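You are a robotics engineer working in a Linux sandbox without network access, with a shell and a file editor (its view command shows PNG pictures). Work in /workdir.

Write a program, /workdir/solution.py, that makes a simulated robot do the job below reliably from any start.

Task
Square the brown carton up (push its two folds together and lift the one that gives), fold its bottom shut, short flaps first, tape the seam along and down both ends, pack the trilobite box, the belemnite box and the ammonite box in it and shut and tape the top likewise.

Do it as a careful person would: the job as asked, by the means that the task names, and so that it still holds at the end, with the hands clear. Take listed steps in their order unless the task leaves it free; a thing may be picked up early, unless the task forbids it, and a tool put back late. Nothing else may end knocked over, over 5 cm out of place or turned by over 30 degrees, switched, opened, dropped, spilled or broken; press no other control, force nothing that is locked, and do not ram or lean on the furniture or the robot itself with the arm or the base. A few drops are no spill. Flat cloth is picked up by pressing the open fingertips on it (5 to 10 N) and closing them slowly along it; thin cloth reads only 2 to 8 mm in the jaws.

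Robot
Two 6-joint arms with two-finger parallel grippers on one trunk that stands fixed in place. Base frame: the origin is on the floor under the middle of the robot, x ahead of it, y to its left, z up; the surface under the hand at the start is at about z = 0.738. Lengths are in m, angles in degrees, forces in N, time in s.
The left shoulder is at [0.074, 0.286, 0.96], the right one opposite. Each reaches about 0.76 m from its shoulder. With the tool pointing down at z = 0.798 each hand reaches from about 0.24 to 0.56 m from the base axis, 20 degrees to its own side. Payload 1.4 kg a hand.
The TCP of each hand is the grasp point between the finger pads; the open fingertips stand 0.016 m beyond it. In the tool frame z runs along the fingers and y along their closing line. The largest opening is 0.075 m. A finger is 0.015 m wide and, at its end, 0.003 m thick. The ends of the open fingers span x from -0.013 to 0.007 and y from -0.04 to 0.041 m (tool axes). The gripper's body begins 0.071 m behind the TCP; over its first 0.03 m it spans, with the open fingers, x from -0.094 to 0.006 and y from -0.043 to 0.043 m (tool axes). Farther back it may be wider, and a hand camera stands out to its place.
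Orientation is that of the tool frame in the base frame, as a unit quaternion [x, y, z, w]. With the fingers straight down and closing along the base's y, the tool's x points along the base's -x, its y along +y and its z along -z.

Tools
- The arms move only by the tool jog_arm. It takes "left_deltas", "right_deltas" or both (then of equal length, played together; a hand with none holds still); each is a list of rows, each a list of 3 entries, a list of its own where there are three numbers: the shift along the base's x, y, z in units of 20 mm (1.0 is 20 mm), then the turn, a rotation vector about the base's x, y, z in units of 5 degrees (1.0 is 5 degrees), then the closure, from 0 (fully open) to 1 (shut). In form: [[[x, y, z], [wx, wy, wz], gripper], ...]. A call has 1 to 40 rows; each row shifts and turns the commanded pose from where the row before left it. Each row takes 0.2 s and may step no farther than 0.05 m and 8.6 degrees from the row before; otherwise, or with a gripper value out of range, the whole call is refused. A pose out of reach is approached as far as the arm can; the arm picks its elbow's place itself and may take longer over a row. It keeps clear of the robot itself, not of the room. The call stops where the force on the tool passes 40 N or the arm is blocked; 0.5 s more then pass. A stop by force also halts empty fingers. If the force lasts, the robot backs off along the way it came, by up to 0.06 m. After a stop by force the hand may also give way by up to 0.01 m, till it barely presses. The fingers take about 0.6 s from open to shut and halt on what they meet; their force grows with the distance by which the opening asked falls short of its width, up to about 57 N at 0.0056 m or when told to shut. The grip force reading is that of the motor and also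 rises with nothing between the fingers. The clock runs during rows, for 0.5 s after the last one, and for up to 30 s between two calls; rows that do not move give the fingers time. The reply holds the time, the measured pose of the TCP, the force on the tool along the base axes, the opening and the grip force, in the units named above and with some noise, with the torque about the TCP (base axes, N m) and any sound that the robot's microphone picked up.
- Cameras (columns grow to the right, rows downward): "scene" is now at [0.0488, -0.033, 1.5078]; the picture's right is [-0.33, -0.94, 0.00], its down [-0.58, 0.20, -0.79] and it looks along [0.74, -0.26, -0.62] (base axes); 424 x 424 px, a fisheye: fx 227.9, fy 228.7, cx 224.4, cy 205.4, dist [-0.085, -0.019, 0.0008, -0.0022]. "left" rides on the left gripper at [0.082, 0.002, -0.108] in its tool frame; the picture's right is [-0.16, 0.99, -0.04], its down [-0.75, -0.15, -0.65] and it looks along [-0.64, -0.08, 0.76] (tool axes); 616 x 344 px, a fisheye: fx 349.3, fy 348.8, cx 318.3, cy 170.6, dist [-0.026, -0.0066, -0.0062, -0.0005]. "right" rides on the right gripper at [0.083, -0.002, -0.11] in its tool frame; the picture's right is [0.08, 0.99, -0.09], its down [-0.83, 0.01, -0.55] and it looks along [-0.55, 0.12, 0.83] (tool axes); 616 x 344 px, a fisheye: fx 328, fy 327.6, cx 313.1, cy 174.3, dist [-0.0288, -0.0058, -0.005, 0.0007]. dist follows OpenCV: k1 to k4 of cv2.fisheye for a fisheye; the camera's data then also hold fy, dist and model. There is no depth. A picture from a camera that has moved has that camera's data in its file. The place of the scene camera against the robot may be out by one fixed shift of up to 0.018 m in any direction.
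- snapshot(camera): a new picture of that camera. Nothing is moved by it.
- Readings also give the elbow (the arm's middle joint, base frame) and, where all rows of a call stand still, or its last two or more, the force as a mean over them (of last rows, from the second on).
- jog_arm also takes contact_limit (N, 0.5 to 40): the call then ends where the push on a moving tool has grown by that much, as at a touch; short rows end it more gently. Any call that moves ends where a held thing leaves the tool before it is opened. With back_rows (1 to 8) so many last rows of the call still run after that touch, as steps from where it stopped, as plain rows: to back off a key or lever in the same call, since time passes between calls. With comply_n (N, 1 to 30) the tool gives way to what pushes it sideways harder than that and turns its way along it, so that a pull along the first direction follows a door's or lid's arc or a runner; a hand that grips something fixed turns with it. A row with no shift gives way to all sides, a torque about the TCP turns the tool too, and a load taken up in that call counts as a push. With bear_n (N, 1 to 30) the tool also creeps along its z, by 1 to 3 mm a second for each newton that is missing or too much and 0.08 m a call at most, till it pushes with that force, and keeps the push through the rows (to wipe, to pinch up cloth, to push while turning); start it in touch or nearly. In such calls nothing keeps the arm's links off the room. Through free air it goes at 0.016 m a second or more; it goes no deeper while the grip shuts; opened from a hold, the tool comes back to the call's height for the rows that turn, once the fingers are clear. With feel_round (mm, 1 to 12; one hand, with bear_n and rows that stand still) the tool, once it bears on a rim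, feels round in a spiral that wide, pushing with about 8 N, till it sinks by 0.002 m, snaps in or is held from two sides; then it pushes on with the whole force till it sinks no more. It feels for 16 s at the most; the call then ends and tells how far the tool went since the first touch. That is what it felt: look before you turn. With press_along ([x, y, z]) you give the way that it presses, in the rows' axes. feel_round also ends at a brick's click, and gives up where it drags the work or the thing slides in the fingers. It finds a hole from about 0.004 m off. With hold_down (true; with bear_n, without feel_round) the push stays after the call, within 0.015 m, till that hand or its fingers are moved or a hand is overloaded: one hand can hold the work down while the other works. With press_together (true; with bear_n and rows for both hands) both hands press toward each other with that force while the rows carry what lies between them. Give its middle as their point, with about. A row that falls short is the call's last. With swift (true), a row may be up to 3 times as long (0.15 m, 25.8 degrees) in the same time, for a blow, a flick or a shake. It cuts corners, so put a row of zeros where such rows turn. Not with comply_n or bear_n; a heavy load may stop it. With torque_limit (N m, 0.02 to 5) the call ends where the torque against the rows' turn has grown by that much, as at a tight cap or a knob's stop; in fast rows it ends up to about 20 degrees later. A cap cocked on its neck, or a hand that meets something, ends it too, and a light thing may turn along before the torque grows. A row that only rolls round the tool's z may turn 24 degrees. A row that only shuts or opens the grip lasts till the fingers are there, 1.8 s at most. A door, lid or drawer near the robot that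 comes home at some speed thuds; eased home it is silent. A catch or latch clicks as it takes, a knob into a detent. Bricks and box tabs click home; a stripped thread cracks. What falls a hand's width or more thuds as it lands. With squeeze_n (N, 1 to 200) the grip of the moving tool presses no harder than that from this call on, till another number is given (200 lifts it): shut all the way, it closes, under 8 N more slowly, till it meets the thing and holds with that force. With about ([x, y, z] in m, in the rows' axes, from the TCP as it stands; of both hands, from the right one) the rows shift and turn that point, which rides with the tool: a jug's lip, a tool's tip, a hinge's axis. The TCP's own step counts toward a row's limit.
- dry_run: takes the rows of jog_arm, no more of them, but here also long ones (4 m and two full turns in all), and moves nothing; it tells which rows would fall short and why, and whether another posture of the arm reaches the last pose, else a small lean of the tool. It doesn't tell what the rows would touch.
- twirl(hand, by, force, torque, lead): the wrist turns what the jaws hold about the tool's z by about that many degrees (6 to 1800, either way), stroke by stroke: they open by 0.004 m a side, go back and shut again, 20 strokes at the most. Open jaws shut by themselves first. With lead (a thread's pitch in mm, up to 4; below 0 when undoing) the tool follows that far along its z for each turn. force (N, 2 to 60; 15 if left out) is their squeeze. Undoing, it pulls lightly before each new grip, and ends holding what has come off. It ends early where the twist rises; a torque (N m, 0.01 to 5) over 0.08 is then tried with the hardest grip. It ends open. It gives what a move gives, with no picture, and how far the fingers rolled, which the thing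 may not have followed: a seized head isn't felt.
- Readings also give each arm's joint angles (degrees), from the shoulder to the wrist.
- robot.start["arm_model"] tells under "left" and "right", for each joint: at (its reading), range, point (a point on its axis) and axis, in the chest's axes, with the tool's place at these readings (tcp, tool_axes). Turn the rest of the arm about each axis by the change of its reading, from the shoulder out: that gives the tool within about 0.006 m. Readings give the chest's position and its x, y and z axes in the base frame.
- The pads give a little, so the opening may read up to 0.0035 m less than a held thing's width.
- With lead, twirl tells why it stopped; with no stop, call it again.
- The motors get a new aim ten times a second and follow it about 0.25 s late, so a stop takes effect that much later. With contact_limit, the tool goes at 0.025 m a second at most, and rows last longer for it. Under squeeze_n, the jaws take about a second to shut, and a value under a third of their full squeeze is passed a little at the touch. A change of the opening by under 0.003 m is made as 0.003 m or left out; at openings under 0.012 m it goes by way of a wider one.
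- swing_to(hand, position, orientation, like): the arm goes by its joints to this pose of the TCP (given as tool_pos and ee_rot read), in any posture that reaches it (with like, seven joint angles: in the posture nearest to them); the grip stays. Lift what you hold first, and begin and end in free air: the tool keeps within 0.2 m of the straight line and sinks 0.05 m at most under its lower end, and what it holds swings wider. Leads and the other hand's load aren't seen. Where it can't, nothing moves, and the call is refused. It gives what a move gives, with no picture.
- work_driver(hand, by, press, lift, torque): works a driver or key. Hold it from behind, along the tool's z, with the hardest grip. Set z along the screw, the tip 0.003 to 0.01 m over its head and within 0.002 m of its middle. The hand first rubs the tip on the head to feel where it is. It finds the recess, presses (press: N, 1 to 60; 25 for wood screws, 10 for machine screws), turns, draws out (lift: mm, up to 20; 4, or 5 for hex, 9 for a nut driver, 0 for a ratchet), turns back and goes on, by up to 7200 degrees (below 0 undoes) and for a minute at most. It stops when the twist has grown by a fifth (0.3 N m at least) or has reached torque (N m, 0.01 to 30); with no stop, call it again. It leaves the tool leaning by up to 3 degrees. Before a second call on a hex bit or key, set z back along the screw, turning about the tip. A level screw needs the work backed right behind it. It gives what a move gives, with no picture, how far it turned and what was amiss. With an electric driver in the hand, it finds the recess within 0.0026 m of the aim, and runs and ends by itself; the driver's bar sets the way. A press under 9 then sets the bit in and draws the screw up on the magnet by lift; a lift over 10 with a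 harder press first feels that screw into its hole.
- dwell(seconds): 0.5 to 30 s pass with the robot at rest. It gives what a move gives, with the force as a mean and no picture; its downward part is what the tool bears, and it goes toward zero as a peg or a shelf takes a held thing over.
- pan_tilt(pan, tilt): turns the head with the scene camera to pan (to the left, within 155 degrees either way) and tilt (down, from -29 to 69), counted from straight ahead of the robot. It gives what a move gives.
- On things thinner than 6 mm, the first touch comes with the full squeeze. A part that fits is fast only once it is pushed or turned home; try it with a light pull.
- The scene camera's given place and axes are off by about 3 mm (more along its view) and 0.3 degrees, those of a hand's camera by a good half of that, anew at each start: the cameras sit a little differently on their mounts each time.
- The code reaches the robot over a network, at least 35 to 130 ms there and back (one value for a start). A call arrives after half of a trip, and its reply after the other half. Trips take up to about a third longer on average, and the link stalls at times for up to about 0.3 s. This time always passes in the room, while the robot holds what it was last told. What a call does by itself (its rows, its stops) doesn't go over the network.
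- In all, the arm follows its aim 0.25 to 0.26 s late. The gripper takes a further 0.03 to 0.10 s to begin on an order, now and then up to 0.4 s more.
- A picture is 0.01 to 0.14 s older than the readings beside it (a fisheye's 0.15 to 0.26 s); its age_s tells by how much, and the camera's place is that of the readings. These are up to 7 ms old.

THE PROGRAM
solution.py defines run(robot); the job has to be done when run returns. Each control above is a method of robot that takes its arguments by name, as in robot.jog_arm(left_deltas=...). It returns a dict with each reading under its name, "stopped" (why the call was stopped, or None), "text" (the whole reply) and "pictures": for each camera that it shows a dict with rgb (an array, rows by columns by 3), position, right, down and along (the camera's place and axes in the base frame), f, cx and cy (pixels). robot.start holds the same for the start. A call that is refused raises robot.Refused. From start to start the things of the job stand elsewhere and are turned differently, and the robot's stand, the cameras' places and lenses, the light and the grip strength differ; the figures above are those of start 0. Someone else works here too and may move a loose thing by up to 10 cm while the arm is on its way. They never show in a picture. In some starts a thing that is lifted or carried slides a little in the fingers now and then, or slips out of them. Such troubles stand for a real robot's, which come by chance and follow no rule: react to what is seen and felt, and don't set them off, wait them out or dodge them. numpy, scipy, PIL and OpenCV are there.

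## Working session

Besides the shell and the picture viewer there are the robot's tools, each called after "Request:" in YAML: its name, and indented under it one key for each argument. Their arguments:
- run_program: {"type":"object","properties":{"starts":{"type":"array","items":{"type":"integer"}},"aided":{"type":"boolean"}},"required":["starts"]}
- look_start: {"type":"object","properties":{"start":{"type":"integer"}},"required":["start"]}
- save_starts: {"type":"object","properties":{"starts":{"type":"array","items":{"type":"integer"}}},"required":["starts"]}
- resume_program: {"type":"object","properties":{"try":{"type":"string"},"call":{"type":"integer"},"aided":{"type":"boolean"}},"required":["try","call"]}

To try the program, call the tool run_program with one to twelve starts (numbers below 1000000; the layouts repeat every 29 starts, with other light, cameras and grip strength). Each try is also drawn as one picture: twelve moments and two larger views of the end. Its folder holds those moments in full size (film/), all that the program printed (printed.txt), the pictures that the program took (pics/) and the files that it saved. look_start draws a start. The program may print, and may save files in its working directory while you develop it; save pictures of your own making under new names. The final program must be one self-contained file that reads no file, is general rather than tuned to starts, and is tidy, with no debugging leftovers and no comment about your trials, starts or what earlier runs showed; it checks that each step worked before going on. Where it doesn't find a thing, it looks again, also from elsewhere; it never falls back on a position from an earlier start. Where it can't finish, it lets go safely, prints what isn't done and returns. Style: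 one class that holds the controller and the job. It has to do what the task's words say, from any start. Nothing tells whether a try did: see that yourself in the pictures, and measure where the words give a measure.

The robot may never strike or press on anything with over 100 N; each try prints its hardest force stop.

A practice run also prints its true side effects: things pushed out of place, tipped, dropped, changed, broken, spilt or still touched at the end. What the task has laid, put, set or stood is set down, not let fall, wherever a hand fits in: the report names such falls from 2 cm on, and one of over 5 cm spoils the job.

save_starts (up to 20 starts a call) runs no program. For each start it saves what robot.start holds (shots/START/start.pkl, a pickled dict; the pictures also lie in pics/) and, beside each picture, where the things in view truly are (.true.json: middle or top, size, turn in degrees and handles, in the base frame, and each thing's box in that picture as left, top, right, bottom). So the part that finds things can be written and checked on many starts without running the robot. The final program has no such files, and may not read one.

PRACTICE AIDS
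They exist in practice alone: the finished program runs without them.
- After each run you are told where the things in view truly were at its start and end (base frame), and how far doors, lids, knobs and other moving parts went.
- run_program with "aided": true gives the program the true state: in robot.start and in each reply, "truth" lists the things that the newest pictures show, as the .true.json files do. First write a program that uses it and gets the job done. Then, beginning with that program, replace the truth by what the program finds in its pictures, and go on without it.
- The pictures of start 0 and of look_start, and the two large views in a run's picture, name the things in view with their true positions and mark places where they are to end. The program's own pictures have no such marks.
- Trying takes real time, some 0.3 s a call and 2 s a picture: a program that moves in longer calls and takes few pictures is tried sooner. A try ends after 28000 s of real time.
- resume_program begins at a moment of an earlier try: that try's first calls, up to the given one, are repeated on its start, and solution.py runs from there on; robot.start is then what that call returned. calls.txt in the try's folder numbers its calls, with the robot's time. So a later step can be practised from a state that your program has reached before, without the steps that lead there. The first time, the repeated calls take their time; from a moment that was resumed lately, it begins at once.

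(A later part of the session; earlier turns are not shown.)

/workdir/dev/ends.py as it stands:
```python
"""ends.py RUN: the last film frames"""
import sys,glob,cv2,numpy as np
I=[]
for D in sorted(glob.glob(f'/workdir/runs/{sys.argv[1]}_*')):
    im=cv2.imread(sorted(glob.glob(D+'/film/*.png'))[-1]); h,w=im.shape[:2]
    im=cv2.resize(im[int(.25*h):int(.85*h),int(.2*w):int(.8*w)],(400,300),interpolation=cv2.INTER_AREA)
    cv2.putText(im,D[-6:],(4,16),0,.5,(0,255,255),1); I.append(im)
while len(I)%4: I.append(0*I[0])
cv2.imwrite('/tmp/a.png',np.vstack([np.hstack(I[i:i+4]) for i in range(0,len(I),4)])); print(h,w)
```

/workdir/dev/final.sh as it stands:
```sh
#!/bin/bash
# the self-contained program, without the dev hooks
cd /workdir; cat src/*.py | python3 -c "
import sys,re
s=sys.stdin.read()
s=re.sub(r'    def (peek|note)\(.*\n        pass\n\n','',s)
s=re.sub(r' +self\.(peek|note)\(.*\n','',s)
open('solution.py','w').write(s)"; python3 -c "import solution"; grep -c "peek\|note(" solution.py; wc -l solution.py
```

Request:
run_program:
  starts: [500072,500073,500074,500075,500076,500077,500078,500079,500080,500081,500082,500083]

```text
start 500072: the program ran to its end; ended at 1016 s after 566 calls; force stops 0; side effects: none; picture: runs/138_start500072/film.png
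truly, at the start (base frame, m): brown carton middle [0.38, -0.15, 0.74], turned -74.0 degrees; trilobite box middle [0.382, 0.031, 0.766], turned 11.0 degrees; brown carton inside top [0.342, -0.161, 0.811], turned -74.0 degrees; belemnite box middle [0.353, 0.096, 0.766], turned -2.0 degrees; ammonite box middle [0.329, 0.193, 0.766], turned 33.0 degrees; brown carton left bottom flap middle [0.297, -0.142, 0.746], turned to 0.0 degrees (shut 90.0, open 0.0); brown carton front bottom flap middle [0.302, -0.172, 0.74], turned to 0.0 degrees (shut 90.0, open 0.0); loan board middle [0.357, 0.112, 0.744], turned -158.0 degrees; brown carton left wall middle [0.371, -0.121, 0.746], turned to 2.0 degrees (shut 90.0, open 0.0); brown carton back bottom flap middle [0.341, -0.307, 0.749], turned to 0.0 degrees (shut 90.0, open 0.0); brown carton back wall middle [0.419, -0.284, 0.749], turned to 178.0 degrees (shut 90.0, open 0.0); brown carton left top flap middle [0.446, -0.099, 0.746], turned to 0.0 degrees (shut 90.0, open 0.0); brown carton front top flap middle [0.458, -0.127, 0.74], turned to 0.0 degrees (shut 90.0, open 0.0); brown carton back top flap middle [0.497, -0.261, 0.749], turned to 0.0 degrees (shut 90.0, open 0.0); red tape gun middle [0.364, -0.517, 0.767], turned -9.0 degrees; carton leaflet middle [0.711, -0.285, 0.871], turned -84.0 degrees
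truly, at the end (base frame, m): brown carton middle [0.529, -0.187, 0.785], turned -85.0 degrees; ammonite box middle [0.476, -0.196, 0.761], turned -176.0 degrees; red tape gun middle [0.361, -0.516, 0.767], turned -9.0 degrees; brown carton right top flap middle [0.462, -0.262, 0.827], turned to 90.0 degrees (shut 90.0, open 0.0); brown carton right wall middle [0.466, -0.298, 0.785], turned to 87.4 degrees (shut 90.0, open 0.0); brown carton back top flap middle [0.422, -0.202, 0.831], turned to 90.3 degrees (shut 90.0, open 0.0); brown carton back wall middle [0.386, -0.206, 0.785], turned to 92.6 degrees (shut 90.0, open 0.0); brown carton front top flap middle [0.493, -0.19, 0.831], turned to 90.3 degrees (shut 90.0, open 0.0); brown carton back bottom flap middle [0.422, -0.202, 0.74], turned to 90.0 degrees (shut 90.0, open 0.0); brown carton left top flap middle [0.453, -0.13, 0.827], turned to 90.0 degrees (shut 90.0, open 0.0); loan board middle [0.357, 0.112, 0.744], turned -158.0 degrees
truly, parts that move: brown carton left bottom flap turns from 90 (shut) to 0 (open) degrees: 0 at the start, 0 to 110.2 on the way, 89.7 at the end; brown carton front bottom flap turns from 90 (shut) to 0 (open) degrees: 0 at the start, -1.5 to 90.4 on the way, 90 at the end; brown carton left wall turns from 90 (shut) to 0 (open) degrees: 2 at the start, 2 to 135 on the way, 87.4 at the end; brown carton back bottom flap turns from 90 (shut) to 0 (open) degrees: 0 at the start, -7.6 to 90.4 on the way, 90 at the end; brown carton back wall turns from 90 (shut) to 0 (open) degrees: 178 at the start, 45 to 178 on the way, 92.6 at the end; brown carton left top flap turns from 90 (shut) to 0 (open) degrees: 0 at the start, 0 to 110.1 on the way, 90 at the end; brown carton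 front top flap turns from 90 (shut) to 0 (open) degrees: 0 at the start, -3.2 to 90.4 on the way, 90.3 at the end; brown carton back top flap turns from 90 (shut) to 0 (open) degrees: 0 at the start, -7.8 to 90.4 on the way, 90.3 at the end

start 500073: the program ran to its end; ended at 992 s after 559 calls; force stops 0; side effects: none; picture: runs/138_start500073/film.png
truly, at the start (base frame, m): brown carton middle [0.49, -0.172, 0.733], turned -105.0 degrees; trilobite box middle [0.536, 0.016, 0.755], turned -36.0 degrees; brown carton inside top [0.452, -0.162, 0.804], turned -105.0 degrees; belemnite box middle [0.363, 0.049, 0.755], turned 148.0 degrees; ammonite box middle [0.458, 0.051, 0.755], turned 79.0 degrees; brown carton back bottom flap middle [0.375, -0.286, 0.741], turned to 0.0 degrees (shut 90.0, open 0.0); brown carton front bottom flap middle [0.412, -0.151, 0.733], turned to 0.0 degrees (shut 90.0, open 0.0); brown carton left bottom flap middle [0.423, -0.123, 0.739], turned to 0.0 degrees (shut 90.0, open 0.0); brown carton right bottom flap middle [0.371, -0.316, 0.735], turned to -0.0 degrees (shut 90.0, open 0.0); brown carton back wall middle [0.453, -0.307, 0.741], turned to 178.0 degrees (shut 90.0, open 0.0); brown carton left wall middle [0.498, -0.143, 0.739], turned to 2.0 degrees (shut 90.0, open 0.0); brown carton back top flap middle [0.532, -0.329, 0.741], turned to 0.0 degrees (shut 90.0, open 0.0); brown carton front top flap middle [0.569, -0.193, 0.733], turned to 0.0 degrees (shut 90.0, open 0.0); brown carton left top flap middle [0.573, -0.163, 0.739], turned to 0.0 degrees (shut 90.0, open 0.0); loan board middle [0.451, 0.044, 0.736], turned -109.0 degrees; carton leaflet middle [0.791, -0.226, 0.863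], turned -98.0 degrees
truly, at the end (base frame, m): brown carton middle [0.531, -0.2, 0.778], turned -85.0 degrees; ammonite box middle [0.475, -0.215, 0.751], turned 5.0 degrees; brown carton right top flap middle [0.464, -0.276, 0.82], turned to 90.0 degrees (shut 90.0, open 0.0); brown carton right wall middle [0.468, -0.311, 0.778], turned to 87.2 degrees (shut 90.0, open 0.0); brown carton back top flap middle [0.424, -0.216, 0.824], turned to 90.3 degrees (shut 90.0, open 0.0); brown carton back wall middle [0.388, -0.219, 0.778], turned to 92.8 degrees (shut 90.0, open 0.0); red tape gun middle [0.483, -0.606, 0.76], turned 7.0 degrees; brown carton front top flap middle [0.495, -0.203, 0.824], turned to 90.3 degrees (shut 90.0, open 0.0); brown carton left top flap middle [0.456, -0.143, 0.82], turned to 90.0 degrees (shut 90.0, open 0.0)
truly, parts that move: brown carton back bottom flap turns from 90 (shut) to 0 (open) degrees: 0 at the start, -4.9 to 90.4 on the way, 90 at the end; brown carton front bottom flap turns from 90 (shut) to 0 (open) degrees: 0 at the start, 0 to 90.4 on the way, 90 at the end; brown carton left bottom flap turns from 90 (shut) to 0 (open) degrees: 0 at the start, 0 to 113.4 on the way, 89.7 at the end; brown carton right bottom flap turns from 90 (shut) to 0 (open) degrees: -0 at the start, -0 to 113.9 on the way, 89.7 at the end; brown carton back wall turns from 90 (shut) to 0 (open) degrees: 178 at the start, 45 to 178 on the way, 92.8 at the end; brown carton left wall turns from 90 (shut) to 0 (open) degrees: 2 at the start, 2 to 135 on the way, 87.2 at the end; brown carton back top flap turns from 90 (shut) to 0 (open) degrees: 0 at the start, -6.8 to 90.4 on the way, 90.3 at the end; brown carton front top flap turns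 from 90 (shut) to 0 (open) degrees: 0 at the start, -2.7 to 90.4 on the way, 90.3 at the end

start 500074: the program ran to its end; ended at 1044 s after 583 calls; force stops 0; side effects: none; picture: runs/138_start500074/film.png
truly, at the start (base frame, m): brown carton middle [0.38, -0.174, 0.732], turned -71.0 degrees; trilobite box middle [0.425, 0.197, 0.755], turned -160.0 degrees; brown carton inside top [0.343, -0.187, 0.804], turned -71.0 degrees; belemnite box middle [0.382, 0.258, 0.755], turned -151.0 degrees; ammonite box middle [0.44, 0.122, 0.755], turned 38.0 degrees; brown carton left bottom flap middle [0.297, -0.172, 0.738], turned to 0.0 degrees (shut 90.0, open 0.0); brown carton left wall middle [0.37, -0.146, 0.738], turned to 2.0 degrees (shut 90.0, open 0.0); brown carton front bottom flap middle [0.303, -0.201, 0.732], turned to 0.0 degrees (shut 90.0, open 0.0); brown carton left top flap middle [0.443, -0.12, 0.738], turned to 0.0 degrees (shut 90.0, open 0.0); brown carton front top flap middle [0.457, -0.147, 0.732], turned to 0.0 degrees (shut 90.0, open 0.0); brown carton back bottom flap middle [0.35, -0.333, 0.741], turned to 0.0 degrees (shut 90.0, open 0.0); brown carton back wall middle [0.427, -0.306, 0.741], turned to 178.0 degrees (shut 90.0, open 0.0); loan board middle [0.419, 0.191, 0.736], turned 23.0 degrees; brown carton back top flap middle [0.503, -0.279, 0.741], turned to 0.0 degrees (shut 90.0, open 0.0); red tape gun middle [0.416, -0.493, 0.759], turned -10.0 degrees
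truly, at the end (base frame, m): brown carton middle [0.527, -0.181, 0.778], turned -78.0 degrees; ammonite box middle [0.48, -0.196, 0.751], turned 13.0 degrees; red tape gun middle [0.416, -0.492, 0.759], turned -10.0 degrees; brown carton right top flap middle [0.469, -0.264, 0.819], turned to 90.0 degrees (shut 90.0, open 0.0); brown carton back top flap middle [0.422, -0.209, 0.823], turned to 90.3 degrees (shut 90.0, open 0.0); brown carton right wall middle [0.477, -0.299, 0.778], turned to 87.2 degrees (shut 90.0, open 0.0); brown carton back wall middle [0.387, -0.217, 0.778], turned to 92.8 degrees (shut 90.0, open 0.0); brown carton right bottom flap middle [0.469, -0.264, 0.736], turned to 89.7 degrees (shut 90.0, open 0.0); brown carton front top flap middle [0.492, -0.189, 0.823], turned to 90.3 degrees (shut 90.0, open 0.0); loan board middle [0.419, 0.191, 0.736], turned 23.0 degrees; brown carton left top flap middle [0.445, -0.134, 0.819], turned to 90.0 degrees (shut 90.0, open 0.0); brown carton left wall middle [0.436, -0.099, 0.778], turned to 87.2 degrees (shut 90.0, open 0.0)
truly, parts that move: brown carton left bottom flap turns from 90 (shut) to 0 (open) degrees: 0 at the start, 0 to 111 on the way, 89.7 at the end; brown carton left wall turns from 90 (shut) to 0 (open) degrees: 2 at the start, 2 to 135 on the way, 87.2 at the end; brown carton front bottom flap turns from 90 (shut) to 0 (open) degrees: 0 at the start, 0 to 90.4 on the way, 90 at the end; brown carton left top flap turns from 90 (shut) to 0 (open) degrees: 0 at the start, 0 to 113 on the way, 90 at the end; brown carton front top flap turns from 90 (shut) to 0 (open) degrees: 0 at the start, -2.2 to 90.4 on the way, 90.3 at the end; brown carton back bottom flap turns from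 90 (shut) to 0 (open) degrees: 0 at the start, -6.6 to 90.4 on the way, 90 at the end; brown carton back wall turns from 90 (shut) to 0 (open) degrees: 178 at the start, 45 to 178 on the way, 92.8 at the end; brown carton back top flap turns from 90 (shut) to 0 (open) degrees: 0 at the start, -7.5 to 90.4 on the way, 90.3 at the end

start 500075: the program ran to its end; ended at 1008 s after 586 calls; force stops 0; side effects: none; picture: runs/138_start500075/film.png
truly, at the start (base frame, m): brown carton middle [0.383, -0.05, 0.739], turned -50.0 degrees; trilobite box middle [0.386, 0.209, 0.762], turned -123.0 degrees; brown carton inside top [0.353, -0.075, 0.811], turned -50.0 degrees; belemnite box middle [0.456, 0.185, 0.762], turned -121.0 degrees; ammonite box middle [0.313, 0.25, 0.762], turned -118.0 degrees; brown carton left bottom flap middle [0.305, -0.077, 0.746], turned to 0.0 degrees (shut 90.0, open 0.0); loan board middle [0.39, 0.222, 0.743], turned -119.0 degrees; brown carton front bottom flap middle [0.321, -0.102, 0.739], turned to 0.0 degrees (shut 90.0, open 0.0); brown carton left wall middle [0.364, -0.027, 0.746], turned to 2.0 degrees (shut 90.0, open 0.0); brown carton left top flap middle [0.422, 0.024, 0.746], turned to 0.0 degrees (shut 90.0, open 0.0); brown carton front top flap middle [0.445, 0.003, 0.739], turned to 0.0 degrees (shut 90.0, open 0.0); brown carton back bottom flap middle [0.412, -0.209, 0.748], turned to 0.0 degrees (shut 90.0, open 0.0); brown carton back wall middle [0.474, -0.156, 0.748], turned to 178.0 degrees (shut 90.0, open 0.0); brown carton back top flap middle [0.536, -0.103, 0.748], turned to 0.0 degrees (shut 90.0, open 0.0); carton leaflet middle [0.726, -0.079, 0.87], turned -85.0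 degrees
truly, at the end (base frame, m): brown carton middle [0.527, -0.186, 0.785], turned -82.0 degrees; ammonite box middle [0.47, -0.199, 0.758], turned 9.0 degrees; red tape gun middle [0.426, -0.48, 0.767], turned 8.0 degrees; brown carton right top flap middle [0.464, -0.265, 0.827], turned to 90.0 degrees (shut 90.0, open 0.0); brown carton right wall middle [0.471, -0.3, 0.785], turned to 87.3 degrees (shut 90.0, open 0.0); brown carton back top flap middle [0.421, -0.207, 0.831], turned to 90.3 degrees (shut 90.0, open 0.0); brown carton back wall middle [0.386, -0.213, 0.785], turned to 92.7 degrees (shut 90.0, open 0.0); loan board middle [0.391, 0.222, 0.743], turned -119.0 degrees; brown carton right bottom flap middle [0.464, -0.265, 0.743], turned to 89.7 degrees (shut 90.0, open 0.0); brown carton front top flap middle [0.492, -0.191, 0.831], turned to 90.3 degrees (shut 90.0, open 0.0); brown carton back bottom flap middle [0.421, -0.207, 0.739], turned to 90.0 degrees (shut 90.0, open 0.0); polishing cloth middle [0.5, -0.713, 0.765], its own corners [[0.485, -0.698, 0.739], [0.519, -0.806, 0.746], [0.525, -0.654, 0.79], [0.525, -0.596, 0.739]], 19% lying open; brown carton left wall middle [0.441, -0.098, 0.785], turned to 87.3 degrees (shut 90.0, open 0.0)
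truly, parts that move: brown carton left bottom flap turns from 90 (shut) to 0 (open) degrees: 0 at the start, 0 to 110 on the way, 89.7 at the end; brown carton front bottom flap turns from 90 (shut) to 0 (open) degrees: 0 at the start, 0 to 90.4 on the way, 90 at the end; brown carton left wall turns from 90 (shut) to 0 (open) degrees: 2 at the start, 2 to 135 on the way, 87.3 at the end; brown carton left top flap turns from 90 (shut) to 0 (open) degrees: 0 at the start, 0 to 111 on the way, 90 at the end; brown carton front top flap turns from 90 (shut) to 0 (open) degrees: 0 at the start, -2.2 to 90.3 on the way, 90.3 at the end; brown carton back bottom flap turns from 90 (shut) to 0 (open) degrees: 0 at the start, -6.4 to 90.4 on the way, 90 at the end; brown carton back wall turns from 90 (shut) to 0 (open) degrees: 178 at the start, 45 to 178 on the way, 92.7 at the end; brown carton back top flap turns from 90 (shut) to 0 (open) degrees: 0 at the start, -9 to 90.4 on the way, 90.3 at the end

start 500076: the program ran to its end; ended at 1173 s after 645 calls; force stops 0; side effects: none; picture: runs/138_start500076/film.png
truly, at the start (base frame, m): brown carton middle [0.427, -0.273, 0.74], turned -99.0 degrees; trilobite box middle [0.584, 0.052, 0.765], turned -33.0 degrees; brown carton inside top [0.387, -0.267, 0.811], turned -99.0 degrees; belemnite box middle [0.483, -0.1, 0.765], turned -117.0 degrees; ammonite box middle [0.539, -0.035, 0.765], turned 148.0 degrees; brown carton left bottom flap middle [0.355, -0.231, 0.746], turned to 0.0 degrees (shut 90.0, open 0.0); brown carton front bottom flap middle [0.346, -0.26, 0.74], turned to 0.0 degrees (shut 90.0, open 0.0); brown carton left wall middle [0.431, -0.243, 0.746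], turned to 2.0 degrees (shut 90.0, open 0.0); brown carton back bottom flap middle [0.325, -0.399, 0.748], turned to 0.0 degrees (shut 90.0, open 0.0); brown carton back wall middle [0.405, -0.411, 0.748], turned to 178.0 degrees (shut 90.0, open 0.0); brown carton left top flap middle [0.508, -0.255, 0.746], turned to 0.0 degrees (shut 90.0, open 0.0); brown carton front top flap middle [0.507, -0.285, 0.74], turned to 0.0 degrees (shut 90.0, open 0.0); brown carton back top flap middle [0.486, -0.423, 0.748], turned to 0.0 degrees (shut 90.0, open 0.0); loan board middle [0.533, -0.029, 0.744], turned 153.0 degrees; red tape gun middle [0.444, -0.634, 0.767], turned -2.0 degrees
truly, at the end (base frame, m): brown carton middle [0.495, -0.268, 0.785], turned -81.0 degrees; ammonite box middle [0.44, -0.282, 0.76], turned 11.0 degrees; brown carton right top flap middle [0.434, -0.349, 0.827], turned to 90.0 degrees (shut 90.0, open 0.0); brown carton back top flap middle [0.39, -0.292, 0.831], turned to 90.3 degrees (shut 90.0, open 0.0); brown carton back wall middle [0.354, -0.297, 0.785], turned to 92.6 degrees (shut 90.0, open 0.0); brown carton right wall middle [0.441, -0.384, 0.785], turned to 87.4 degrees (shut 90.0, open 0.0); brown carton front top flap middle [0.46, -0.274, 0.831], turned to 90.3 degrees (shut 90.0, open 0.0); brown carton left top flap middle [0.416, -0.217, 0.827], turned to 90.0 degrees (shut 90.0, open 0.0); brown carton back bottom flap middle [0.39, -0.292, 0.74], turned to 90.0 degrees (shut 90.0, open 0.0); red tape gun middle [0.445, -0.635, 0.767], turned -3.0 degrees; brown carton left wall middle [0.408, -0.182, 0.785], turned to 87.4 degrees (shut 90.0, open 0.0)
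truly, parts that move: brown carton left bottom flap turns from 90 (shut) to 0 (open) degrees: 0 at the start, -0.1 to 107.9 on the way, 89.7 at the end; brown carton front bottom flap turns from 90 (shut) to 0 (open) degrees: 0 at the start, 0 to 90.4 on the way, 90 at the end; brown carton left wall turns from 90 (shut) to 0 (open) degrees: 2 at the start, 2 to 135 on the way, 87.4 at the end; brown carton back bottom flap turns from 90 (shut) to 0 (open) degrees: 0 at the start, -9.3 to 90.4 on the way, 90 at the end; brown carton back wall turns from 90 (shut) to 0 (open) degrees: 178 at the start, 45 to 178 on the way, 92.6 at the end; brown carton left top flap turns from 90 (shut) to 0 (open) degrees: 0 at the start, 0 to 111.7 on the way, 90 at the end; brown carton front top flap turns from 90 (shut) to 0 (open) degrees: 0 at the start, -2.9 to 90.4 on the way, 90.3 at the end; brown carton back top flap turns from 90 (shut) to 0 (open) degrees: 0 at the start, -12.2 to 90.4 on the way, 90.3 at the end

start 500077: the program ran to its end; ended at 1061 s after 581 calls; force stops 0; side effects: none; picture: runs/138_start500077/film.png
truly, at the start (base frame, m): brown carton middle [0.326, 0.002, 0.735], turned -89.0 degrees; trilobite box middle [0.413, 0.177, 0.759], turned 69.0 degrees; brown carton inside top [0.287, 0.001, 0.806], turned -89.0 degrees; belemnite box middle [0.506, 0.15, 0.759], turned 80.0 degrees; ammonite box middle [0.336, 0.209, 0.759], turned -120.0 degrees; brown carton front bottom flap middle [0.245, 0.0, 0.735], turned to 0.0 degrees (shut 90.0, open 0.0); brown carton left bottom flap middle [0.248, 0.03, 0.741], turned to 0.0 degrees (shut 90.0, open 0.0); brown carton back bottom flap middle [0.249, -0.14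, 0.743], turned to 0.0 degrees (shut 90.0, open 0.0); brown carton left wall middle [0.325, 0.032, 0.741], turned to 2.0 degrees (shut 90.0, open 0.0); brown carton back wall middle [0.33, -0.138, 0.743], turned to 178.0 degrees (shut 90.0, open 0.0); brown carton front top flap middle [0.408, 0.004, 0.735], turned to 0.0 degrees (shut 90.0, open 0.0); brown carton left top flap middle [0.403, 0.034, 0.741], turned to 0.0 degrees (shut 90.0, open 0.0); brown carton back top flap middle [0.411, -0.136, 0.743], turned to 0.0 degrees (shut 90.0, open 0.0); loan board middle [0.421, 0.18, 0.738], turned -106.0 degrees; carton leaflet middle [0.691, -0.106, 0.865], turned -87.0 degrees; red tape gun middle [0.401, -0.421, 0.762], turned -10.0 degrees
truly, at the end (base frame, m): brown carton middle [0.537, -0.186, 0.78], turned -85.0 degrees; ammonite box middle [0.489, -0.197, 0.754], turned 6.0 degrees; red tape gun middle [0.41, -0.422, 0.762], turned -9.0 degrees; brown carton right top flap middle [0.471, -0.262, 0.822], turned to 90.0 degrees (shut 90.0, open 0.0); brown carton right wall middle [0.476, -0.297, 0.78], turned to 87.2 degrees (shut 90.0, open 0.0); brown carton back top flap middle [0.43, -0.202, 0.826], turned to 90.3 degrees (shut 90.0, open 0.0); brown carton back wall middle [0.395, -0.206, 0.78], turned to 92.8 degrees (shut 90.0, open 0.0); brown carton right bottom flap middle [0.471, -0.262, 0.738], turned to 89.7 degrees (shut 90.0, open 0.0); brown carton front top flap middle [0.502, -0.189, 0.826], turned to 90.3 degrees (shut 90.0, open 0.0); brown carton back bottom flap middle [0.43, -0.202, 0.735], turned to 90.0 degrees (shut 90.0, open 0.0); loan board middle [0.421, 0.18, 0.738], turned -106.0 degrees; brown carton left top flap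 middle [0.461, -0.13, 0.822], turned to 90.0 degrees (shut 90.0, open 0.0); polishing cloth middle [0.554, -0.671, 0.76], its own corners [[0.536, -0.658, 0.734], [0.585, -0.761, 0.741], [0.57, -0.609, 0.785], [0.563, -0.551, 0.734]], 19% lying open
truly, parts that move: brown carton front bottom flap turns from 90 (shut) to 0 (open) degrees: 0 at the start, -0.7 to 90.4 on the way, 90 at the end; brown carton left bottom flap turns from 90 (shut) to 0 (open) degrees: 0 at the start, 0 to 112.3 on the way, 89.7 at the end; brown carton back bottom flap turns from 90 (shut) to 0 (open) degrees: 0 at the start, -5.1 to 90.4 on the way, 90 at the end; brown carton left wall turns from 90 (shut) to 0 (open) degrees: 2 at the start, 2 to 135 on the way, 87.2 at the end; brown carton back wall turns from 90 (shut) to 0 (open) degrees: 178 at the start, 45 to 178 on the way, 92.8 at the end; brown carton front top flap turns from 90 (shut) to 0 (open) degrees: 0 at the start, -2.2 to 90.4 on the way, 90.3 at the end; brown carton left top flap turns from 90 (shut) to 0 (open) degrees: 0 at the start, 0 to 112.7 on the way, 90 at the end; brown carton back top flap turns from 90 (shut) to 0 (open) degrees: 0 at the start, -6.7 to 90.4 on the way, 90.3 at the end

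start 500078: the program ran to its end; ended at 1037 s after 572 calls; force stops 0; side effects: none; picture: runs/138_start500078/film.png
truly, at the start (base frame, m): brown carton middle [0.363, -0.082, 0.747], turned -69.0 degrees; trilobite box middle [0.529, 0.13, 0.772], turned -80.0 degrees; brown carton inside top [0.326, -0.096, 0.819], turned -69.0 degrees; belemnite box middle [0.454, 0.141, 0.772], turned 92.0 degrees; ammonite box middle [0.37, 0.155, 0.772], turned 78.0 degrees; brown carton left bottom flap middle [0.28, -0.081, 0.754], turned to 0.0 degrees (shut 90.0, open 0.0); brown carton front bottom flap middle [0.287, -0.11, 0.747], turned to 0.0 degrees (shut 90.0, open 0.0); brown carton left wall middle [0.352, -0.054, 0.754], turned to 2.0 degrees (shut 90.0, open 0.0); loan board middle [0.446, 0.152, 0.752], turned 81.0 degrees; brown carton back bottom flap middle [0.337, -0.241, 0.756], turned to 0.0 degrees (shut 90.0, open 0.0); brown carton back wall middle [0.413, -0.213, 0.756], turned to 178.0 degrees (shut 90.0, open 0.0); brown carton left top flap middle [0.425, -0.026, 0.754], turned to 0.0 degrees (shut 90.0, open 0.0); brown carton front top flap middle [0.439, -0.053, 0.747], turned to 0.0 degrees (shut 90.0, open 0.0); brown carton back top flap middle [0.489, -0.184, 0.756], turned to 0.0 degrees (shut 90.0, open 0.0); red tape gun middle [0.378, -0.459, 0.775], turned 23.0 degrees; carton leaflet middle [0.694, -0.262, 0.878], turned -94.0 degrees
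truly, at the end (base frame, m): brown carton middle [0.524, -0.184, 0.793], turned -83.0 degrees; ammonite box middle [0.469, -0.199, 0.767], turned -170.0 degrees; red tape gun middle [0.38, -0.458, 0.775], turned 23.0 degrees; brown carton right top flap middle [0.46, -0.262, 0.835], turned to 90.0 degrees (shut 90.0, open 0.0); brown carton right wall middle [0.466, -0.297, 0.793], turned to 87.3 degrees (shut 90.0, open 0.0); brown carton back top flap middle [0.418, -0.203, 0.838], turned to 90.3 degrees (shut 90.0, open 0.0); brown carton back wall middle [0.383, -0.207, 0.793], turned to 92.7 degrees (shut 90.0, open 0.0); brown carton front top flap middle [0.489, -0.188, 0.838], turned to 90.3 degrees (shut 90.0, open 0.0); brown carton left top flap middle [0.447, -0.13, 0.835], turned to 90.0 degrees (shut 90.0, open 0.0); loan board middle [0.446, 0.152, 0.752], turned 81.0 degrees; polishing cloth middle [0.487, -0.745, 0.773], its own corners [[0.472, -0.729, 0.747], [0.505, -0.838, 0.754], [0.512, -0.686, 0.798], [0.513, -0.628, 0.746]], 19% lying open; brown carton left wall middle [0.441, -0.095, 0.793], turned to 87.3 degrees (shut 90.0, open 0.0)
truly, parts that move: brown carton left bottom flap turns from 90 (shut) to 0 (open) degrees: 0 at the start, 0 to 110 on the way, 89.7 at the end; brown carton front bottom flap turns from 90 (shut) to 0 (open) degrees: 0 at the start, 0 to 90.4 on the way, 90 at the end; brown carton left wall turns from 90 (shut) to 0 (open) degrees: 2 at the start, 2 to 135 on the way, 87.3 at the end; brown carton back bottom flap turns from 90 (shut) to 0 (open) degrees: 0 at the start, -5.4 to 90.4 on the way, 90 at the end; brown carton back wall turns from 90 (shut) to 0 (open) degrees: 178 at the start, 45 to 178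 on the way, 92.7 at the end; brown carton left top flap turns from 90 (shut) to 0 (open) degrees: 0 at the start, 0 to 111.3 on the way, 90 at the end; brown carton front top flap turns from 90 (shut) to 0 (open) degrees: 0 at the start, -4.9 to 90.4 on the way, 90.3 at the end; brown carton back top flap turns from 90 (shut) to 0 (open) degrees: 0 at the start, -7.4 to 90.4 on the way, 90.3 at the end

start 500079: the program ran to its end; ended at 1273 s after 785 calls; force stops 0; side effects: none; picture: runs/138_start500079/film.png
truly, at the start (base frame, m): brown carton middle [0.498, -0.193, 0.733], turned -107.0 degrees; trilobite box middle [0.527, 0.188, 0.756], turned -55.0 degrees; brown carton inside top [0.461, -0.181, 0.805], turned -107.0 degrees; belemnite box middle [0.475, 0.028, 0.756], turned 168.0 degrees; ammonite box middle [0.489, 0.098, 0.756], turned 160.0 degrees; brown carton back bottom flap middle [0.38, -0.303, 0.742], turned to 0.0 degrees (shut 90.0, open 0.0); brown carton front bottom flap middle [0.421, -0.169, 0.733], turned to 0.0 degrees (shut 90.0, open 0.0); brown carton left bottom flap middle [0.433, -0.141, 0.739], turned to 0.0 degrees (shut 90.0, open 0.0); brown carton right bottom flap middle [0.375, -0.333, 0.736], turned to -0.0 degrees (shut 90.0, open 0.0); brown carton back wall middle [0.458, -0.327, 0.742], turned to 178.0 degrees (shut 90.0, open 0.0); brown carton left wall middle [0.507, -0.164, 0.739], turned to 2.0 degrees (shut 90.0, open 0.0); brown carton back top flap middle [0.536, -0.35, 0.742], turned to 0.0 degrees (shut 90.0, open 0.0); brown carton front top flap middle [0.576, -0.216, 0.733], turned to 0.0 degrees (shut 90.0, open 0.0); brown carton left top flap middle [0.581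, -0.186, 0.739], turned to 0.0 degrees (shut 90.0, open 0.0); loan board middle [0.501, 0.108, 0.737], turned -18.0 degrees
truly, at the end (base frame, m): brown carton middle [0.42, -0.221, 0.779], turned 79.0 degrees; trilobite box middle [0.48, -0.294, 0.756], turned -7.0 degrees; ammonite box middle [0.484, -0.235, 0.752], turned -8.0 degrees; brown carton left top flap middle [0.466, -0.368, 0.821], turned to -89.4 degrees (shut 90.0, open 0.0); brown carton front top flap middle [0.422, -0.222, 0.86], turned to 4.9 degrees (shut 90.0, open 0.0); brown carton left wall middle [0.472, -0.333, 0.779], turned to 88.2 degrees (shut 90.0, open 0.0); red tape gun middle [0.451, -0.642, 0.76], turned 23.0 degrees; brown carton back top flap middle [0.561, -0.244, 0.86], turned to 0.2 degrees (shut 90.0, open 0.0); brown carton front bottom flap middle [0.455, -0.228, 0.733], turned to 89.8 degrees (shut 90.0, open 0.0); brown carton back wall middle [0.562, -0.244, 0.779], turned to 91.8 degrees (shut 90.0, open 0.0); brown carton right top flap middle [0.509, -0.134, 0.856], turned to 1.4 degrees (shut 90.0, open 0.0); brown carton back bottom flap middle [0.527, -0.238, 0.733], turned to 89.9 degrees (shut 90.0, open 0.0)
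truly, parts that move: brown carton back bottom flap turns from 90 (shut) to 0 (open) degrees: 0 at the start, -9 to 90.4 on the way, 89.9 at the end; brown carton front bottom flap turns from 90 (shut) to 0 (open) degrees: 0 at the start, -1.6 to 90.4 on the way, 89.8 at the end; brown carton left bottom flap turns from 90 (shut) to 0 (open) degrees: 0 at the start, 0 to 112.9 on the way, 89.7 at the end; brown carton right bottom flap turns from 90 (shut) to 0 (open) degrees: -0 at the start, -0 to 116.8 on the way, 89.7 at the end; brown carton back wall turns from 90 (shut) to 0 (open) degrees: 178 at the start, 45 to 178 on the way, 91.8 at the end; brown carton left wall turns from 90 (shut) to 0 (open) degrees: 2 at the start, 2 to 135 on the way, 88.2 at the end; brown carton back top flap turns from 90 (shut) to 0 (open) degrees: 0 at the start, -11.4 to 5.8 on the way, 0.2 at the end; brown carton front top flap turns from 90 (shut) to 0 (open) degrees: 0 at the start, -3.7 to 18.9 on the way, 4.9 at the end
Stopped: the far flap doesn't fold. Not done: folding the top, taping the top from one end, taping the top from the other end, putting the tape gun back.

start 500080: the program ran to its end; ended at 1085 s after 609 calls; force stops 0; side effects: none; picture: runs/138_start500080/film.png
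truly, at the start (base frame, m): brown carton middle [0.479, -0.183, 0.732], turned -72.0 degrees; trilobite box middle [0.557, 0.085, 0.755], turned -36.0 degrees; brown carton inside top [0.442, -0.195, 0.804], turned -72.0 degrees; belemnite box middle [0.585, 0.156, 0.755], turned 132.0 degrees; ammonite box middle [0.5, 0.021, 0.755], turned -113.0 degrees; brown carton left bottom flap middle [0.396, -0.178, 0.739], turned to 0.0 degrees (shut 90.0, open 0.0); brown carton front bottom flap middle [0.402, -0.208, 0.732], turned to 0.0 degrees (shut 90.0, open 0.0); brown carton left wall middle [0.47, -0.154, 0.739], turned to 2.0 degrees (shut 90.0, open 0.0); brown carton left top flap middle [0.544, -0.131, 0.739], turned to 0.0 degrees (shut 90.0, open 0.0); brown carton back bottom flap middle [0.445, -0.341, 0.741], turned to 0.0 degrees (shut 90.0, open 0.0); brown carton front top flap middle [0.557, -0.158, 0.732], turned to 0.0 degrees (shut 90.0, open 0.0); brown carton back wall middle [0.522, -0.316, 0.741], turned to 178.0 degrees (shut 90.0, open 0.0); loan board middle [0.55, 0.093, 0.736], turned -25.0 degrees; brown carton back top flap middle [0.6, -0.291, 0.741], turned to 0.0 degrees (shut 90.0, open 0.0)
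truly, at the end (base frame, m): brown carton middle [0.568, -0.202, 0.778], turned -86.0 degrees; trilobite box middle [0.507, -0.149, 0.755], turned 9.0 degrees; ammonite box middle [0.515, -0.212, 0.751], turned 5.0 degrees; brown carton right top flap middle [0.501, -0.277, 0.82], turned to 90.0 degrees (shut 90.0, open 0.0); brown carton back top flap middle [0.461, -0.217, 0.823], turned to 90.3 degrees (shut 90.0, open 0.0); brown carton right wall middle [0.505, -0.313, 0.778], turned to 87.3 degrees (shut 90.0, open 0.0); brown carton back wall middle [0.426, -0.22, 0.778], turned to 92.7 degrees (shut 90.0, open 0.0); brown carton right bottom flap middle [0.501, -0.277, 0.736], turned to 89.7 degrees (shut 90.0, open 0.0); brown carton front top flap middle [0.533, -0.205, 0.823], turned to 90.3 degrees (shut 90.0, open 0.0); brown carton back bottom flap middle [0.461, -0.217, 0.732], turned to 90.0 degrees (shut 90.0, open 0.0); red tape gun middle [0.562, -0.559, 0.759], turned 15.0 degrees; brown carton left top flap middle [0.493, -0.145, 0.82], turned to 90.0 degrees (shut 90.0, open 0.0)
truly, parts that move: brown carton left bottom flap turns from 90 (shut) to 0 (open) degrees: 0 at the start, 0 to 108.6 on the way, 89.7 at the end; brown carton front bottom flap turns from 90 (shut) to 0 (open) degrees: 0 at the start, -0.1 to 90.4 on the way, 90 at the end; brown carton left wall turns from 90 (shut) to 0 (open) degrees: 2 at the start, 2 to 135 on the way, 87.3 at the end; brown carton left top flap turns from 90 (shut) to 0 (open) degrees: 0 at the start, 0 to 109.2 on the way, 90 at the end; brown carton back bottom flap turns from 90 (shut) to 0 (open) degrees: 0 at the start, -6.6 to 90.4 on the way, 90 at the end; brown carton front top flap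 turns from 90 (shut) to 0 (open) degrees: 0 at the start, -2.5 to 90.4 on the way, 90.3 at the end; brown carton back wall turns from 90 (shut) to 0 (open) degrees: 178 at the start, 45 to 178 on the way, 92.7 at the end; brown carton back top flap turns from 90 (shut) to 0 (open) degrees: 0 at the start, -12.3 to 90.4 on the way, 90.3 at the end

start 500081: the program ran to its end; ended at 963 s after 544 calls; force stops 0; side effects: none; picture: runs/138_start500081/film.png
truly, at the start (base frame, m): brown carton middle [0.332, -0.206, 0.745], turned -66.0 degrees; trilobite box middle [0.439, 0.026, 0.77], turned -91.0 degrees; brown carton inside top [0.296, -0.222, 0.817], turned -66.0 degrees; belemnite box middle [0.358, 0.02, 0.77], turned 78.0 degrees; ammonite box middle [0.263, 0.024, 0.77], turned -103.0 degrees; brown carton back wall middle [0.39, -0.333, 0.754], turned to 178.0 degrees (shut 90.0, open 0.0); brown carton back bottom flap middle [0.316, -0.367, 0.754], turned to 0.0 degrees (shut 90.0, open 0.0); loan board middle [0.35, 0.023, 0.75], turned -97.0 degrees; brown carton back top flap middle [0.464, -0.3, 0.754], turned to 0.0 degrees (shut 90.0, open 0.0); brown carton front bottom flap middle [0.258, -0.24, 0.745], turned to 0.0 degrees (shut 90.0, open 0.0); brown carton left wall middle [0.319, -0.179, 0.751], turned to 2.0 degrees (shut 90.0, open 0.0); brown carton left bottom flap middle [0.249, -0.211, 0.751], turned to 0.0 degrees (shut 90.0, open 0.0); brown carton front top flap middle [0.406, -0.172, 0.745], turned to 0.0 degrees (shut 90.0, open 0.0); brown carton left top flap middle [0.39, -0.146, 0.751], turned to 0.0 degrees (shut 90.0, open 0.0); carton leaflet middle [0.653, -0.329, 0.876], turned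 -87.0 degrees; red tape gun middle [0.294, -0.609, 0.772], turned 6.0 degrees
truly, at the end (base frame, m): brown carton middle [0.491, -0.207, 0.791], turned -88.0 degrees; belemnite box middle [0.439, -0.281, 0.768], turned 3.0 degrees; ammonite box middle [0.437, -0.213, 0.765], turned 3.0 degrees; brown carton right top flap middle [0.421, -0.279, 0.832], turned to 90.0 degrees (shut 90.0, open 0.0); red tape gun middle [0.294, -0.607, 0.772], turned 6.0 degrees; brown carton right wall middle [0.424, -0.314, 0.791], turned to 87.4 degrees (shut 90.0, open 0.0); brown carton back top flap middle [0.384, -0.217, 0.836], turned to 90.3 degrees (shut 90.0, open 0.0); brown carton back wall middle [0.348, -0.218, 0.791], turned to 92.6 degrees (shut 90.0, open 0.0); brown carton front top flap middle [0.456, -0.208, 0.836], turned to 90.3 degrees (shut 90.0, open 0.0); brown carton left top flap middle [0.419, -0.146, 0.832], turned to 90.0 degrees (shut 90.0, open 0.0); brown carton left wall middle [0.416, -0.111, 0.791], turned to 87.4 degrees (shut 90.0, open 0.0); carton leaflet middle [0.653, -0.329, 0.876], turned -87.0 degrees
truly, parts that move: brown carton back wall turns from 90 (shut) to 0 (open) degrees: 178 at the start, 45 to 178 on the way, 92.6 at the end; brown carton back bottom flap turns from 90 (shut) to 0 (open) degrees: 0 at the start, -6.8 to 90.4 on the way, 90 at the end; brown carton back top flap turns from 90 (shut) to 0 (open) degrees: 0 at the start, -1.5 to 90.4 on the way, 90.3 at the end; brown carton front bottom flap turns from 90 (shut) to 0 (open) degrees: 0 at the start, -2 to 90.4 on the way, 90 at the end; brown carton left wall turns from 90 (shut) to 0 (open) degrees: 2 at the start, 2 to 135 on the way, 87.4 at the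 end; brown carton left bottom flap turns from 90 (shut) to 0 (open) degrees: 0 at the start, 0 to 108.6 on the way, 89.7 at the end; brown carton front top flap turns from 90 (shut) to 0 (open) degrees: 0 at the start, -2.2 to 90.4 on the way, 90.3 at the end; brown carton left top flap turns from 90 (shut) to 0 (open) degrees: 0 at the start, 0 to 105.1 on the way, 90 at the end

start 500082: the program ran to its end; ended at 984 s after 548 calls; force stops 0; side effects: none; picture: runs/138_start500082/film.png
truly, at the start (base frame, m): brown carton middle [0.322, -0.213, 0.744], turned -88.0 degrees; trilobite box middle [0.426, -0.037, 0.769], turned 37.0 degrees; brown carton inside top [0.283, -0.214, 0.815], turned -88.0 degrees; belemnite box middle [0.347, -0.005, 0.769], turned 65.0 degrees; ammonite box middle [0.281, 0.032, 0.769], turned -108.0 degrees; brown carton back wall middle [0.327, -0.352, 0.752], turned to 178.0 degrees (shut 90.0, open 0.0); brown carton back top flap middle [0.408, -0.35, 0.752], turned to 0.0 degrees (shut 90.0, open 0.0); brown carton front top flap middle [0.404, -0.21, 0.744], turned to 0.0 degrees (shut 90.0, open 0.0); brown carton left top flap middle [0.399, -0.18, 0.75], turned to 0.0 degrees (shut 90.0, open 0.0); brown carton left wall middle [0.321, -0.182, 0.75], turned to 2.0 degrees (shut 90.0, open 0.0); brown carton back bottom flap middle [0.246, -0.355, 0.752], turned to 0.0 degrees (shut 90.0, open 0.0); brown carton front bottom flap middle [0.241, -0.215, 0.744], turned to 0.0 degrees (shut 90.0, open 0.0); brown carton left bottom flap middle [0.244, -0.185, 0.75], turned to 0.0 degrees (shut 90.0, open 0.0); carton leaflet middle [0.638, -0.354, 0.875], turned -109.0 degrees; loan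 board middle [0.347, -0.005, 0.748], turned -112.0 degrees; red tape gun middle [0.284, -0.607, 0.771], turned -14.0 degrees
truly, at the end (base frame, m): brown carton middle [0.496, -0.251, 0.789], turned -85.0 degrees; trilobite box middle [0.44, -0.198, 0.768], turned -172.0 degrees; brown carton inside top [0.425, -0.257, 0.75], turned -85.0 degrees; belemnite box middle [0.45, -0.324, 0.768], turned -178.0 degrees; ammonite box middle [0.444, -0.26, 0.764], turned 5.0 degrees; brown carton right top flap middle [0.429, -0.326, 0.831], turned to 90.0 degrees (shut 90.0, open 0.0); brown carton back top flap middle [0.389, -0.267, 0.835], turned to 90.3 degrees (shut 90.0, open 0.0); brown carton right wall middle [0.434, -0.362, 0.789], turned to 87.3 degrees (shut 90.0, open 0.0); red tape gun middle [0.287, -0.607, 0.771], turned -13.0 degrees; brown carton back wall middle [0.354, -0.27, 0.789], turned to 92.7 degrees (shut 90.0, open 0.0); brown carton front top flap middle [0.46, -0.254, 0.835], turned to 90.3 degrees (shut 90.0, open 0.0); brown carton back bottom flap middle [0.389, -0.267, 0.744], turned to 90.0 degrees (shut 90.0, open 0.0); brown carton left top flap middle [0.42, -0.194, 0.831], turned to 90.0 degrees (shut 90.0, open 0.0); brown carton front bottom flap middle [0.46, -0.254, 0.744], turned to 90.0 degrees (shut 90.0, open 0.0); brown carton left wall middle [0.416, -0.159, 0.789], turned to 87.3 degrees (shut 90.0, open 0.0); brown carton left bottom flap middle [0.42, -0.194, 0.747], turned to 89.7 degrees (shut 90.0, open 0.0)
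truly, parts that move: brown carton back wall turns from 90 (shut) to 0 (open) degrees: 178 at the start, 45 to 178 on the way, 92.7 at the end; brown carton back top flap turns from 90 (shut) to 0 (open) degrees: 0 at the start, -7.3 to 90.4 on the way, 90.3 at the end; brown carton front top flap turns from 90 (shut) to 0 (open) degrees: 0 at the start, -2.2 to 90.4 on the way, 90.3 at the end; brown carton left top flap turns from 90 (shut) to 0 (open) degrees: 0 at the start, 0 to 108.8 on the way, 90 at the end; brown carton left wall turns from 90 (shut) to 0 (open) degrees: 2 at the start, 2 to 135 on the way, 87.3 at the end; brown carton back bottom flap turns from 90 (shut) to 0 (open) degrees: 0 at the start, -11.7 to 90.4 on the way, 90 at the end; brown carton front bottom flap turns from 90 (shut) to 0 (open) degrees: 0 at the start, -0.3 to 90.4 on the way, 90 at the end; brown carton left bottom flap turns from 90 (shut) to 0 (open) degrees: 0 at the start, 0 to 110 on the way, 89.7 at the end

start 500083: the program ran to its end; ended at 938 s after 531 calls; force stops 0; side effects: none; picture: runs/138_start500083/film.png
truly, at the start (base frame, m): trilobite box middle [0.294, 0.064, 0.763], turned -103.0 degrees; brown carton inside top [0.41, -0.182, 0.809], turned -116.0 degrees; belemnite box middle [0.387, 0.063, 0.763], turned 100.0 degrees; ammonite box middle [0.455, 0.067, 0.763], turned 98.0 degrees; loan board middle [0.376, 0.062, 0.741], turned 94.0 degrees; brown carton left bottom flap middle [0.389, -0.138, 0.743], turned to 0.0 degrees (shut 90.0, open 0.0); brown carton front bottom flap middle [0.373, -0.164, 0.737], turned to 0.0 degrees (shut 90.0, open 0.0); brown carton back bottom flap middle [0.311, -0.289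, 0.746], turned to 0.0 degrees (shut 90.0, open 0.0); brown carton left wall middle [0.459, -0.172, 0.743], turned to 2.0 degrees (shut 90.0, open 0.0); brown carton right bottom flap middle [0.302, -0.318, 0.739], turned to -0.0 degrees (shut 90.0, open 0.0); brown carton back wall middle [0.384, -0.325, 0.746], turned to 178.0 degrees (shut 90.0, open 0.0); brown carton left top flap middle [0.528, -0.206, 0.743], turned to 0.0 degrees (shut 90.0, open 0.0); brown carton front top flap middle [0.519, -0.235, 0.737], turned to 0.0 degrees (shut 90.0, open 0.0); brown carton back top flap middle [0.457, -0.361, 0.746], turned to 0.0 degrees (shut 90.0, open 0.0)
truly, at the end (base frame, m): brown carton middle [0.537, -0.19, 0.782], turned -85.0 degrees; ammonite box middle [0.48, -0.2, 0.758], turned 7.0 degrees; brown carton right top flap middle [0.47, -0.266, 0.824], turned to 90.0 degrees (shut 90.0, open 0.0); brown carton right wall middle [0.475, -0.301, 0.782], turned to 87.4 degrees (shut 90.0, open 0.0); red tape gun middle [0.396, -0.624, 0.764], turned -19.0 degrees; brown carton back top flap middle [0.43, -0.206, 0.828], turned to 90.3 degrees (shut 90.0, open 0.0); brown carton back wall middle [0.395, -0.209, 0.782], turned to 92.6 degrees (shut 90.0, open 0.0); brown carton front top flap middle [0.502, -0.193, 0.828], turned to 90.3 degrees (shut 90.0, open 0.0); brown carton back bottom flap middle [0.43, -0.206, 0.737], turned to 90.0 degrees (shut 90.0, open 0.0); brown carton left top flap middle [0.462, -0.133, 0.824], turned to 90.0 degrees (shut 90.0, open 0.0)
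truly, parts that move: brown carton left bottom flap turns from 90 (shut) to 0 (open) degrees: 0 at the start, 0 to 111.5 on the way, 89.7 at the end; brown carton front bottom flap turns from 90 (shut) to 0 (open) degrees: 0 at the start, 0 to 90.4 on the way, 90 at the end; brown carton back bottom flap turns from 90 (shut) to 0 (open) degrees: 0 at the start, -6.1 to 90.4 on the way, 90 at the end; brown carton left wall turns from 90 (shut) to 0 (open) degrees: 2 at the start, 2 to 135 on the way, 87.4 at the end; brown carton right bottom flap turns from 90 (shut) to 0 (open) degrees: -0 at the start, -0 to 111.4 on the way, 89.7 at the end; brown carton back wall turns from 90 (shut) to 0 (open) degrees: 178 at the start, 45 to 178 on the way, 92.6 at the end; brown carton left top flap turns from 90 (shut) to 0 (open) degrees: 0 at the start, 0 to 109.1 on the way, 90 at the end; brown carton front top flap turns from 90 (shut) to 0 (open) degrees: 0 at the start, -4.8 to 90.4 on the way, 90.3 at the end
```

```bash
cd /workdir; dev/sum 138; cat runs/138_*/printed.txt | cut -c1-200; python3 dev/ends.py 138; dev/final.sh
```

```text
138_start500072 L25 t1016 [48 90 102 156 195 257 265 282 312 343 389 439 479 539 DONE] err  flanks=16 2priseF=1 picks=4
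    200:seen mv38 q0.92 ; 205:seen mv81 q0.95 
138_start500073 L26 t992 [48 74 86 134 171 232 240 258 302 331 378 433 471 533 DONE] err  flanks=15 picks=5
    176:seen mv57 q0.95 
138_start500074 L27 t1044 [48 78 90 138 176 242 250 267 314 360 408 458 498 557 DONE] err  flanks=14 picks=6
    186:seen mv28 q0.95 ; 191:seen mv88 q0.96 ; 508:seen mv26 q0.27 
138_start500075 L28 t1008 [48 83 95 143 179 239 247 265 311 358 403 458 498 560 DONE] err  flanks=16 picks=6
    189:seen mv30 q0.97 
138_start500076 L0 t1173 [48 83 95 154 192 276 284 302 349 394 470 520 559 619 DONE] err  flanks=19 picks=7 packl:bel-10 take_bol:bel-10
    93:seen mv34 q0.97 ; 207:seen mv58 q0.93 ; 222:seen mv106 q0.94 ; 227:seen mv28 q0.95 ; 424:jaws<pick_up STOP  row 4 (right hand): the held thing left the tool; the commanded ; 564:seen mv0 q0.28 
138_start500077 L1 t1061 [49 78 90 138 176 235 248 265 312 360 408 459 496 554 DONE] err  flanks=14 picks=6
    181:seen mv81 q0.96 ; 506:seen mv31 q0.53 
138_start500078 L2 t1037 [48 74 86 134 171 234 242 259 302 346 393 443 482 546 DONE] err  flanks=14 picks=6
    492:seen mv34 q0.90 
138_start500079 L3 t1273 [48 78 90 144 183 247 255 272 436 470 516 558 658 722] err  flanks=24 shorts=11 longs=17 holds=2 strips=2 picks=21 take_bor:car-13
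    198:seen mv90 q0.94 ; TROUBLE the trilobite box can't be packed; 435:seen mv50 q0.96 ; 564:seen mv31 q0.95 ; 567:seen mv26 q0.95 ; 569:seen mv34 q0.92 ; 599:seen mv29 q0.61 ; 602:seen mv29 q0.72 ; 604:seen mv44 q0.84 ; 634:jaws<crease_long reach; TROUBLE the far flap doesn't fold; TROUBLE the far flap doesn't fold; TROUBLE the far flap doesn't fold
138_start500080 L4 t1085 [47 77 89 143 182 246 254 274 320 366 411 466 506 583 DONE] err  flanks=21 picks=6
    511:seen mv31 q0.92 
138_start500081 L5 t963 [48 74 86 140 179 240 248 251 284 330 358 409 449 518 DONE] err  flanks=18 stands=1 picks=4
    184:seen mv30 q0.96 ; 189:seen mv44 q0.97 ; 454:seen mv28 q0.93 
138_start500082 L6 t984 [63 89 101 149 189 257 265 283 313 340 368 417 459 522 DONE] err  flanks=14 picks=3 shover:lea-10
    38:jaws<pick_up STOP  row 4 (right hand): the held thing left the tool; the commanded ; 471:hug<shove reach; 471:seen mv30 q0.88 
138_start500083 L7 t938 [48 73 85 133 174 235 243 246 279 308 354 404 444 505 DONE] err  flanks=14 stands=1 picks=4
    179:seen mv53 q0.96 ; 184:seen mv52 q0.96 ; 454:seen mv26 q0.90 
Stopped: the far flap doesn't fold. Not done: folding the top, taping the top from one end, taping the top from the other end, putting the tape gun back.
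400 640
0
2301 solution.py
```

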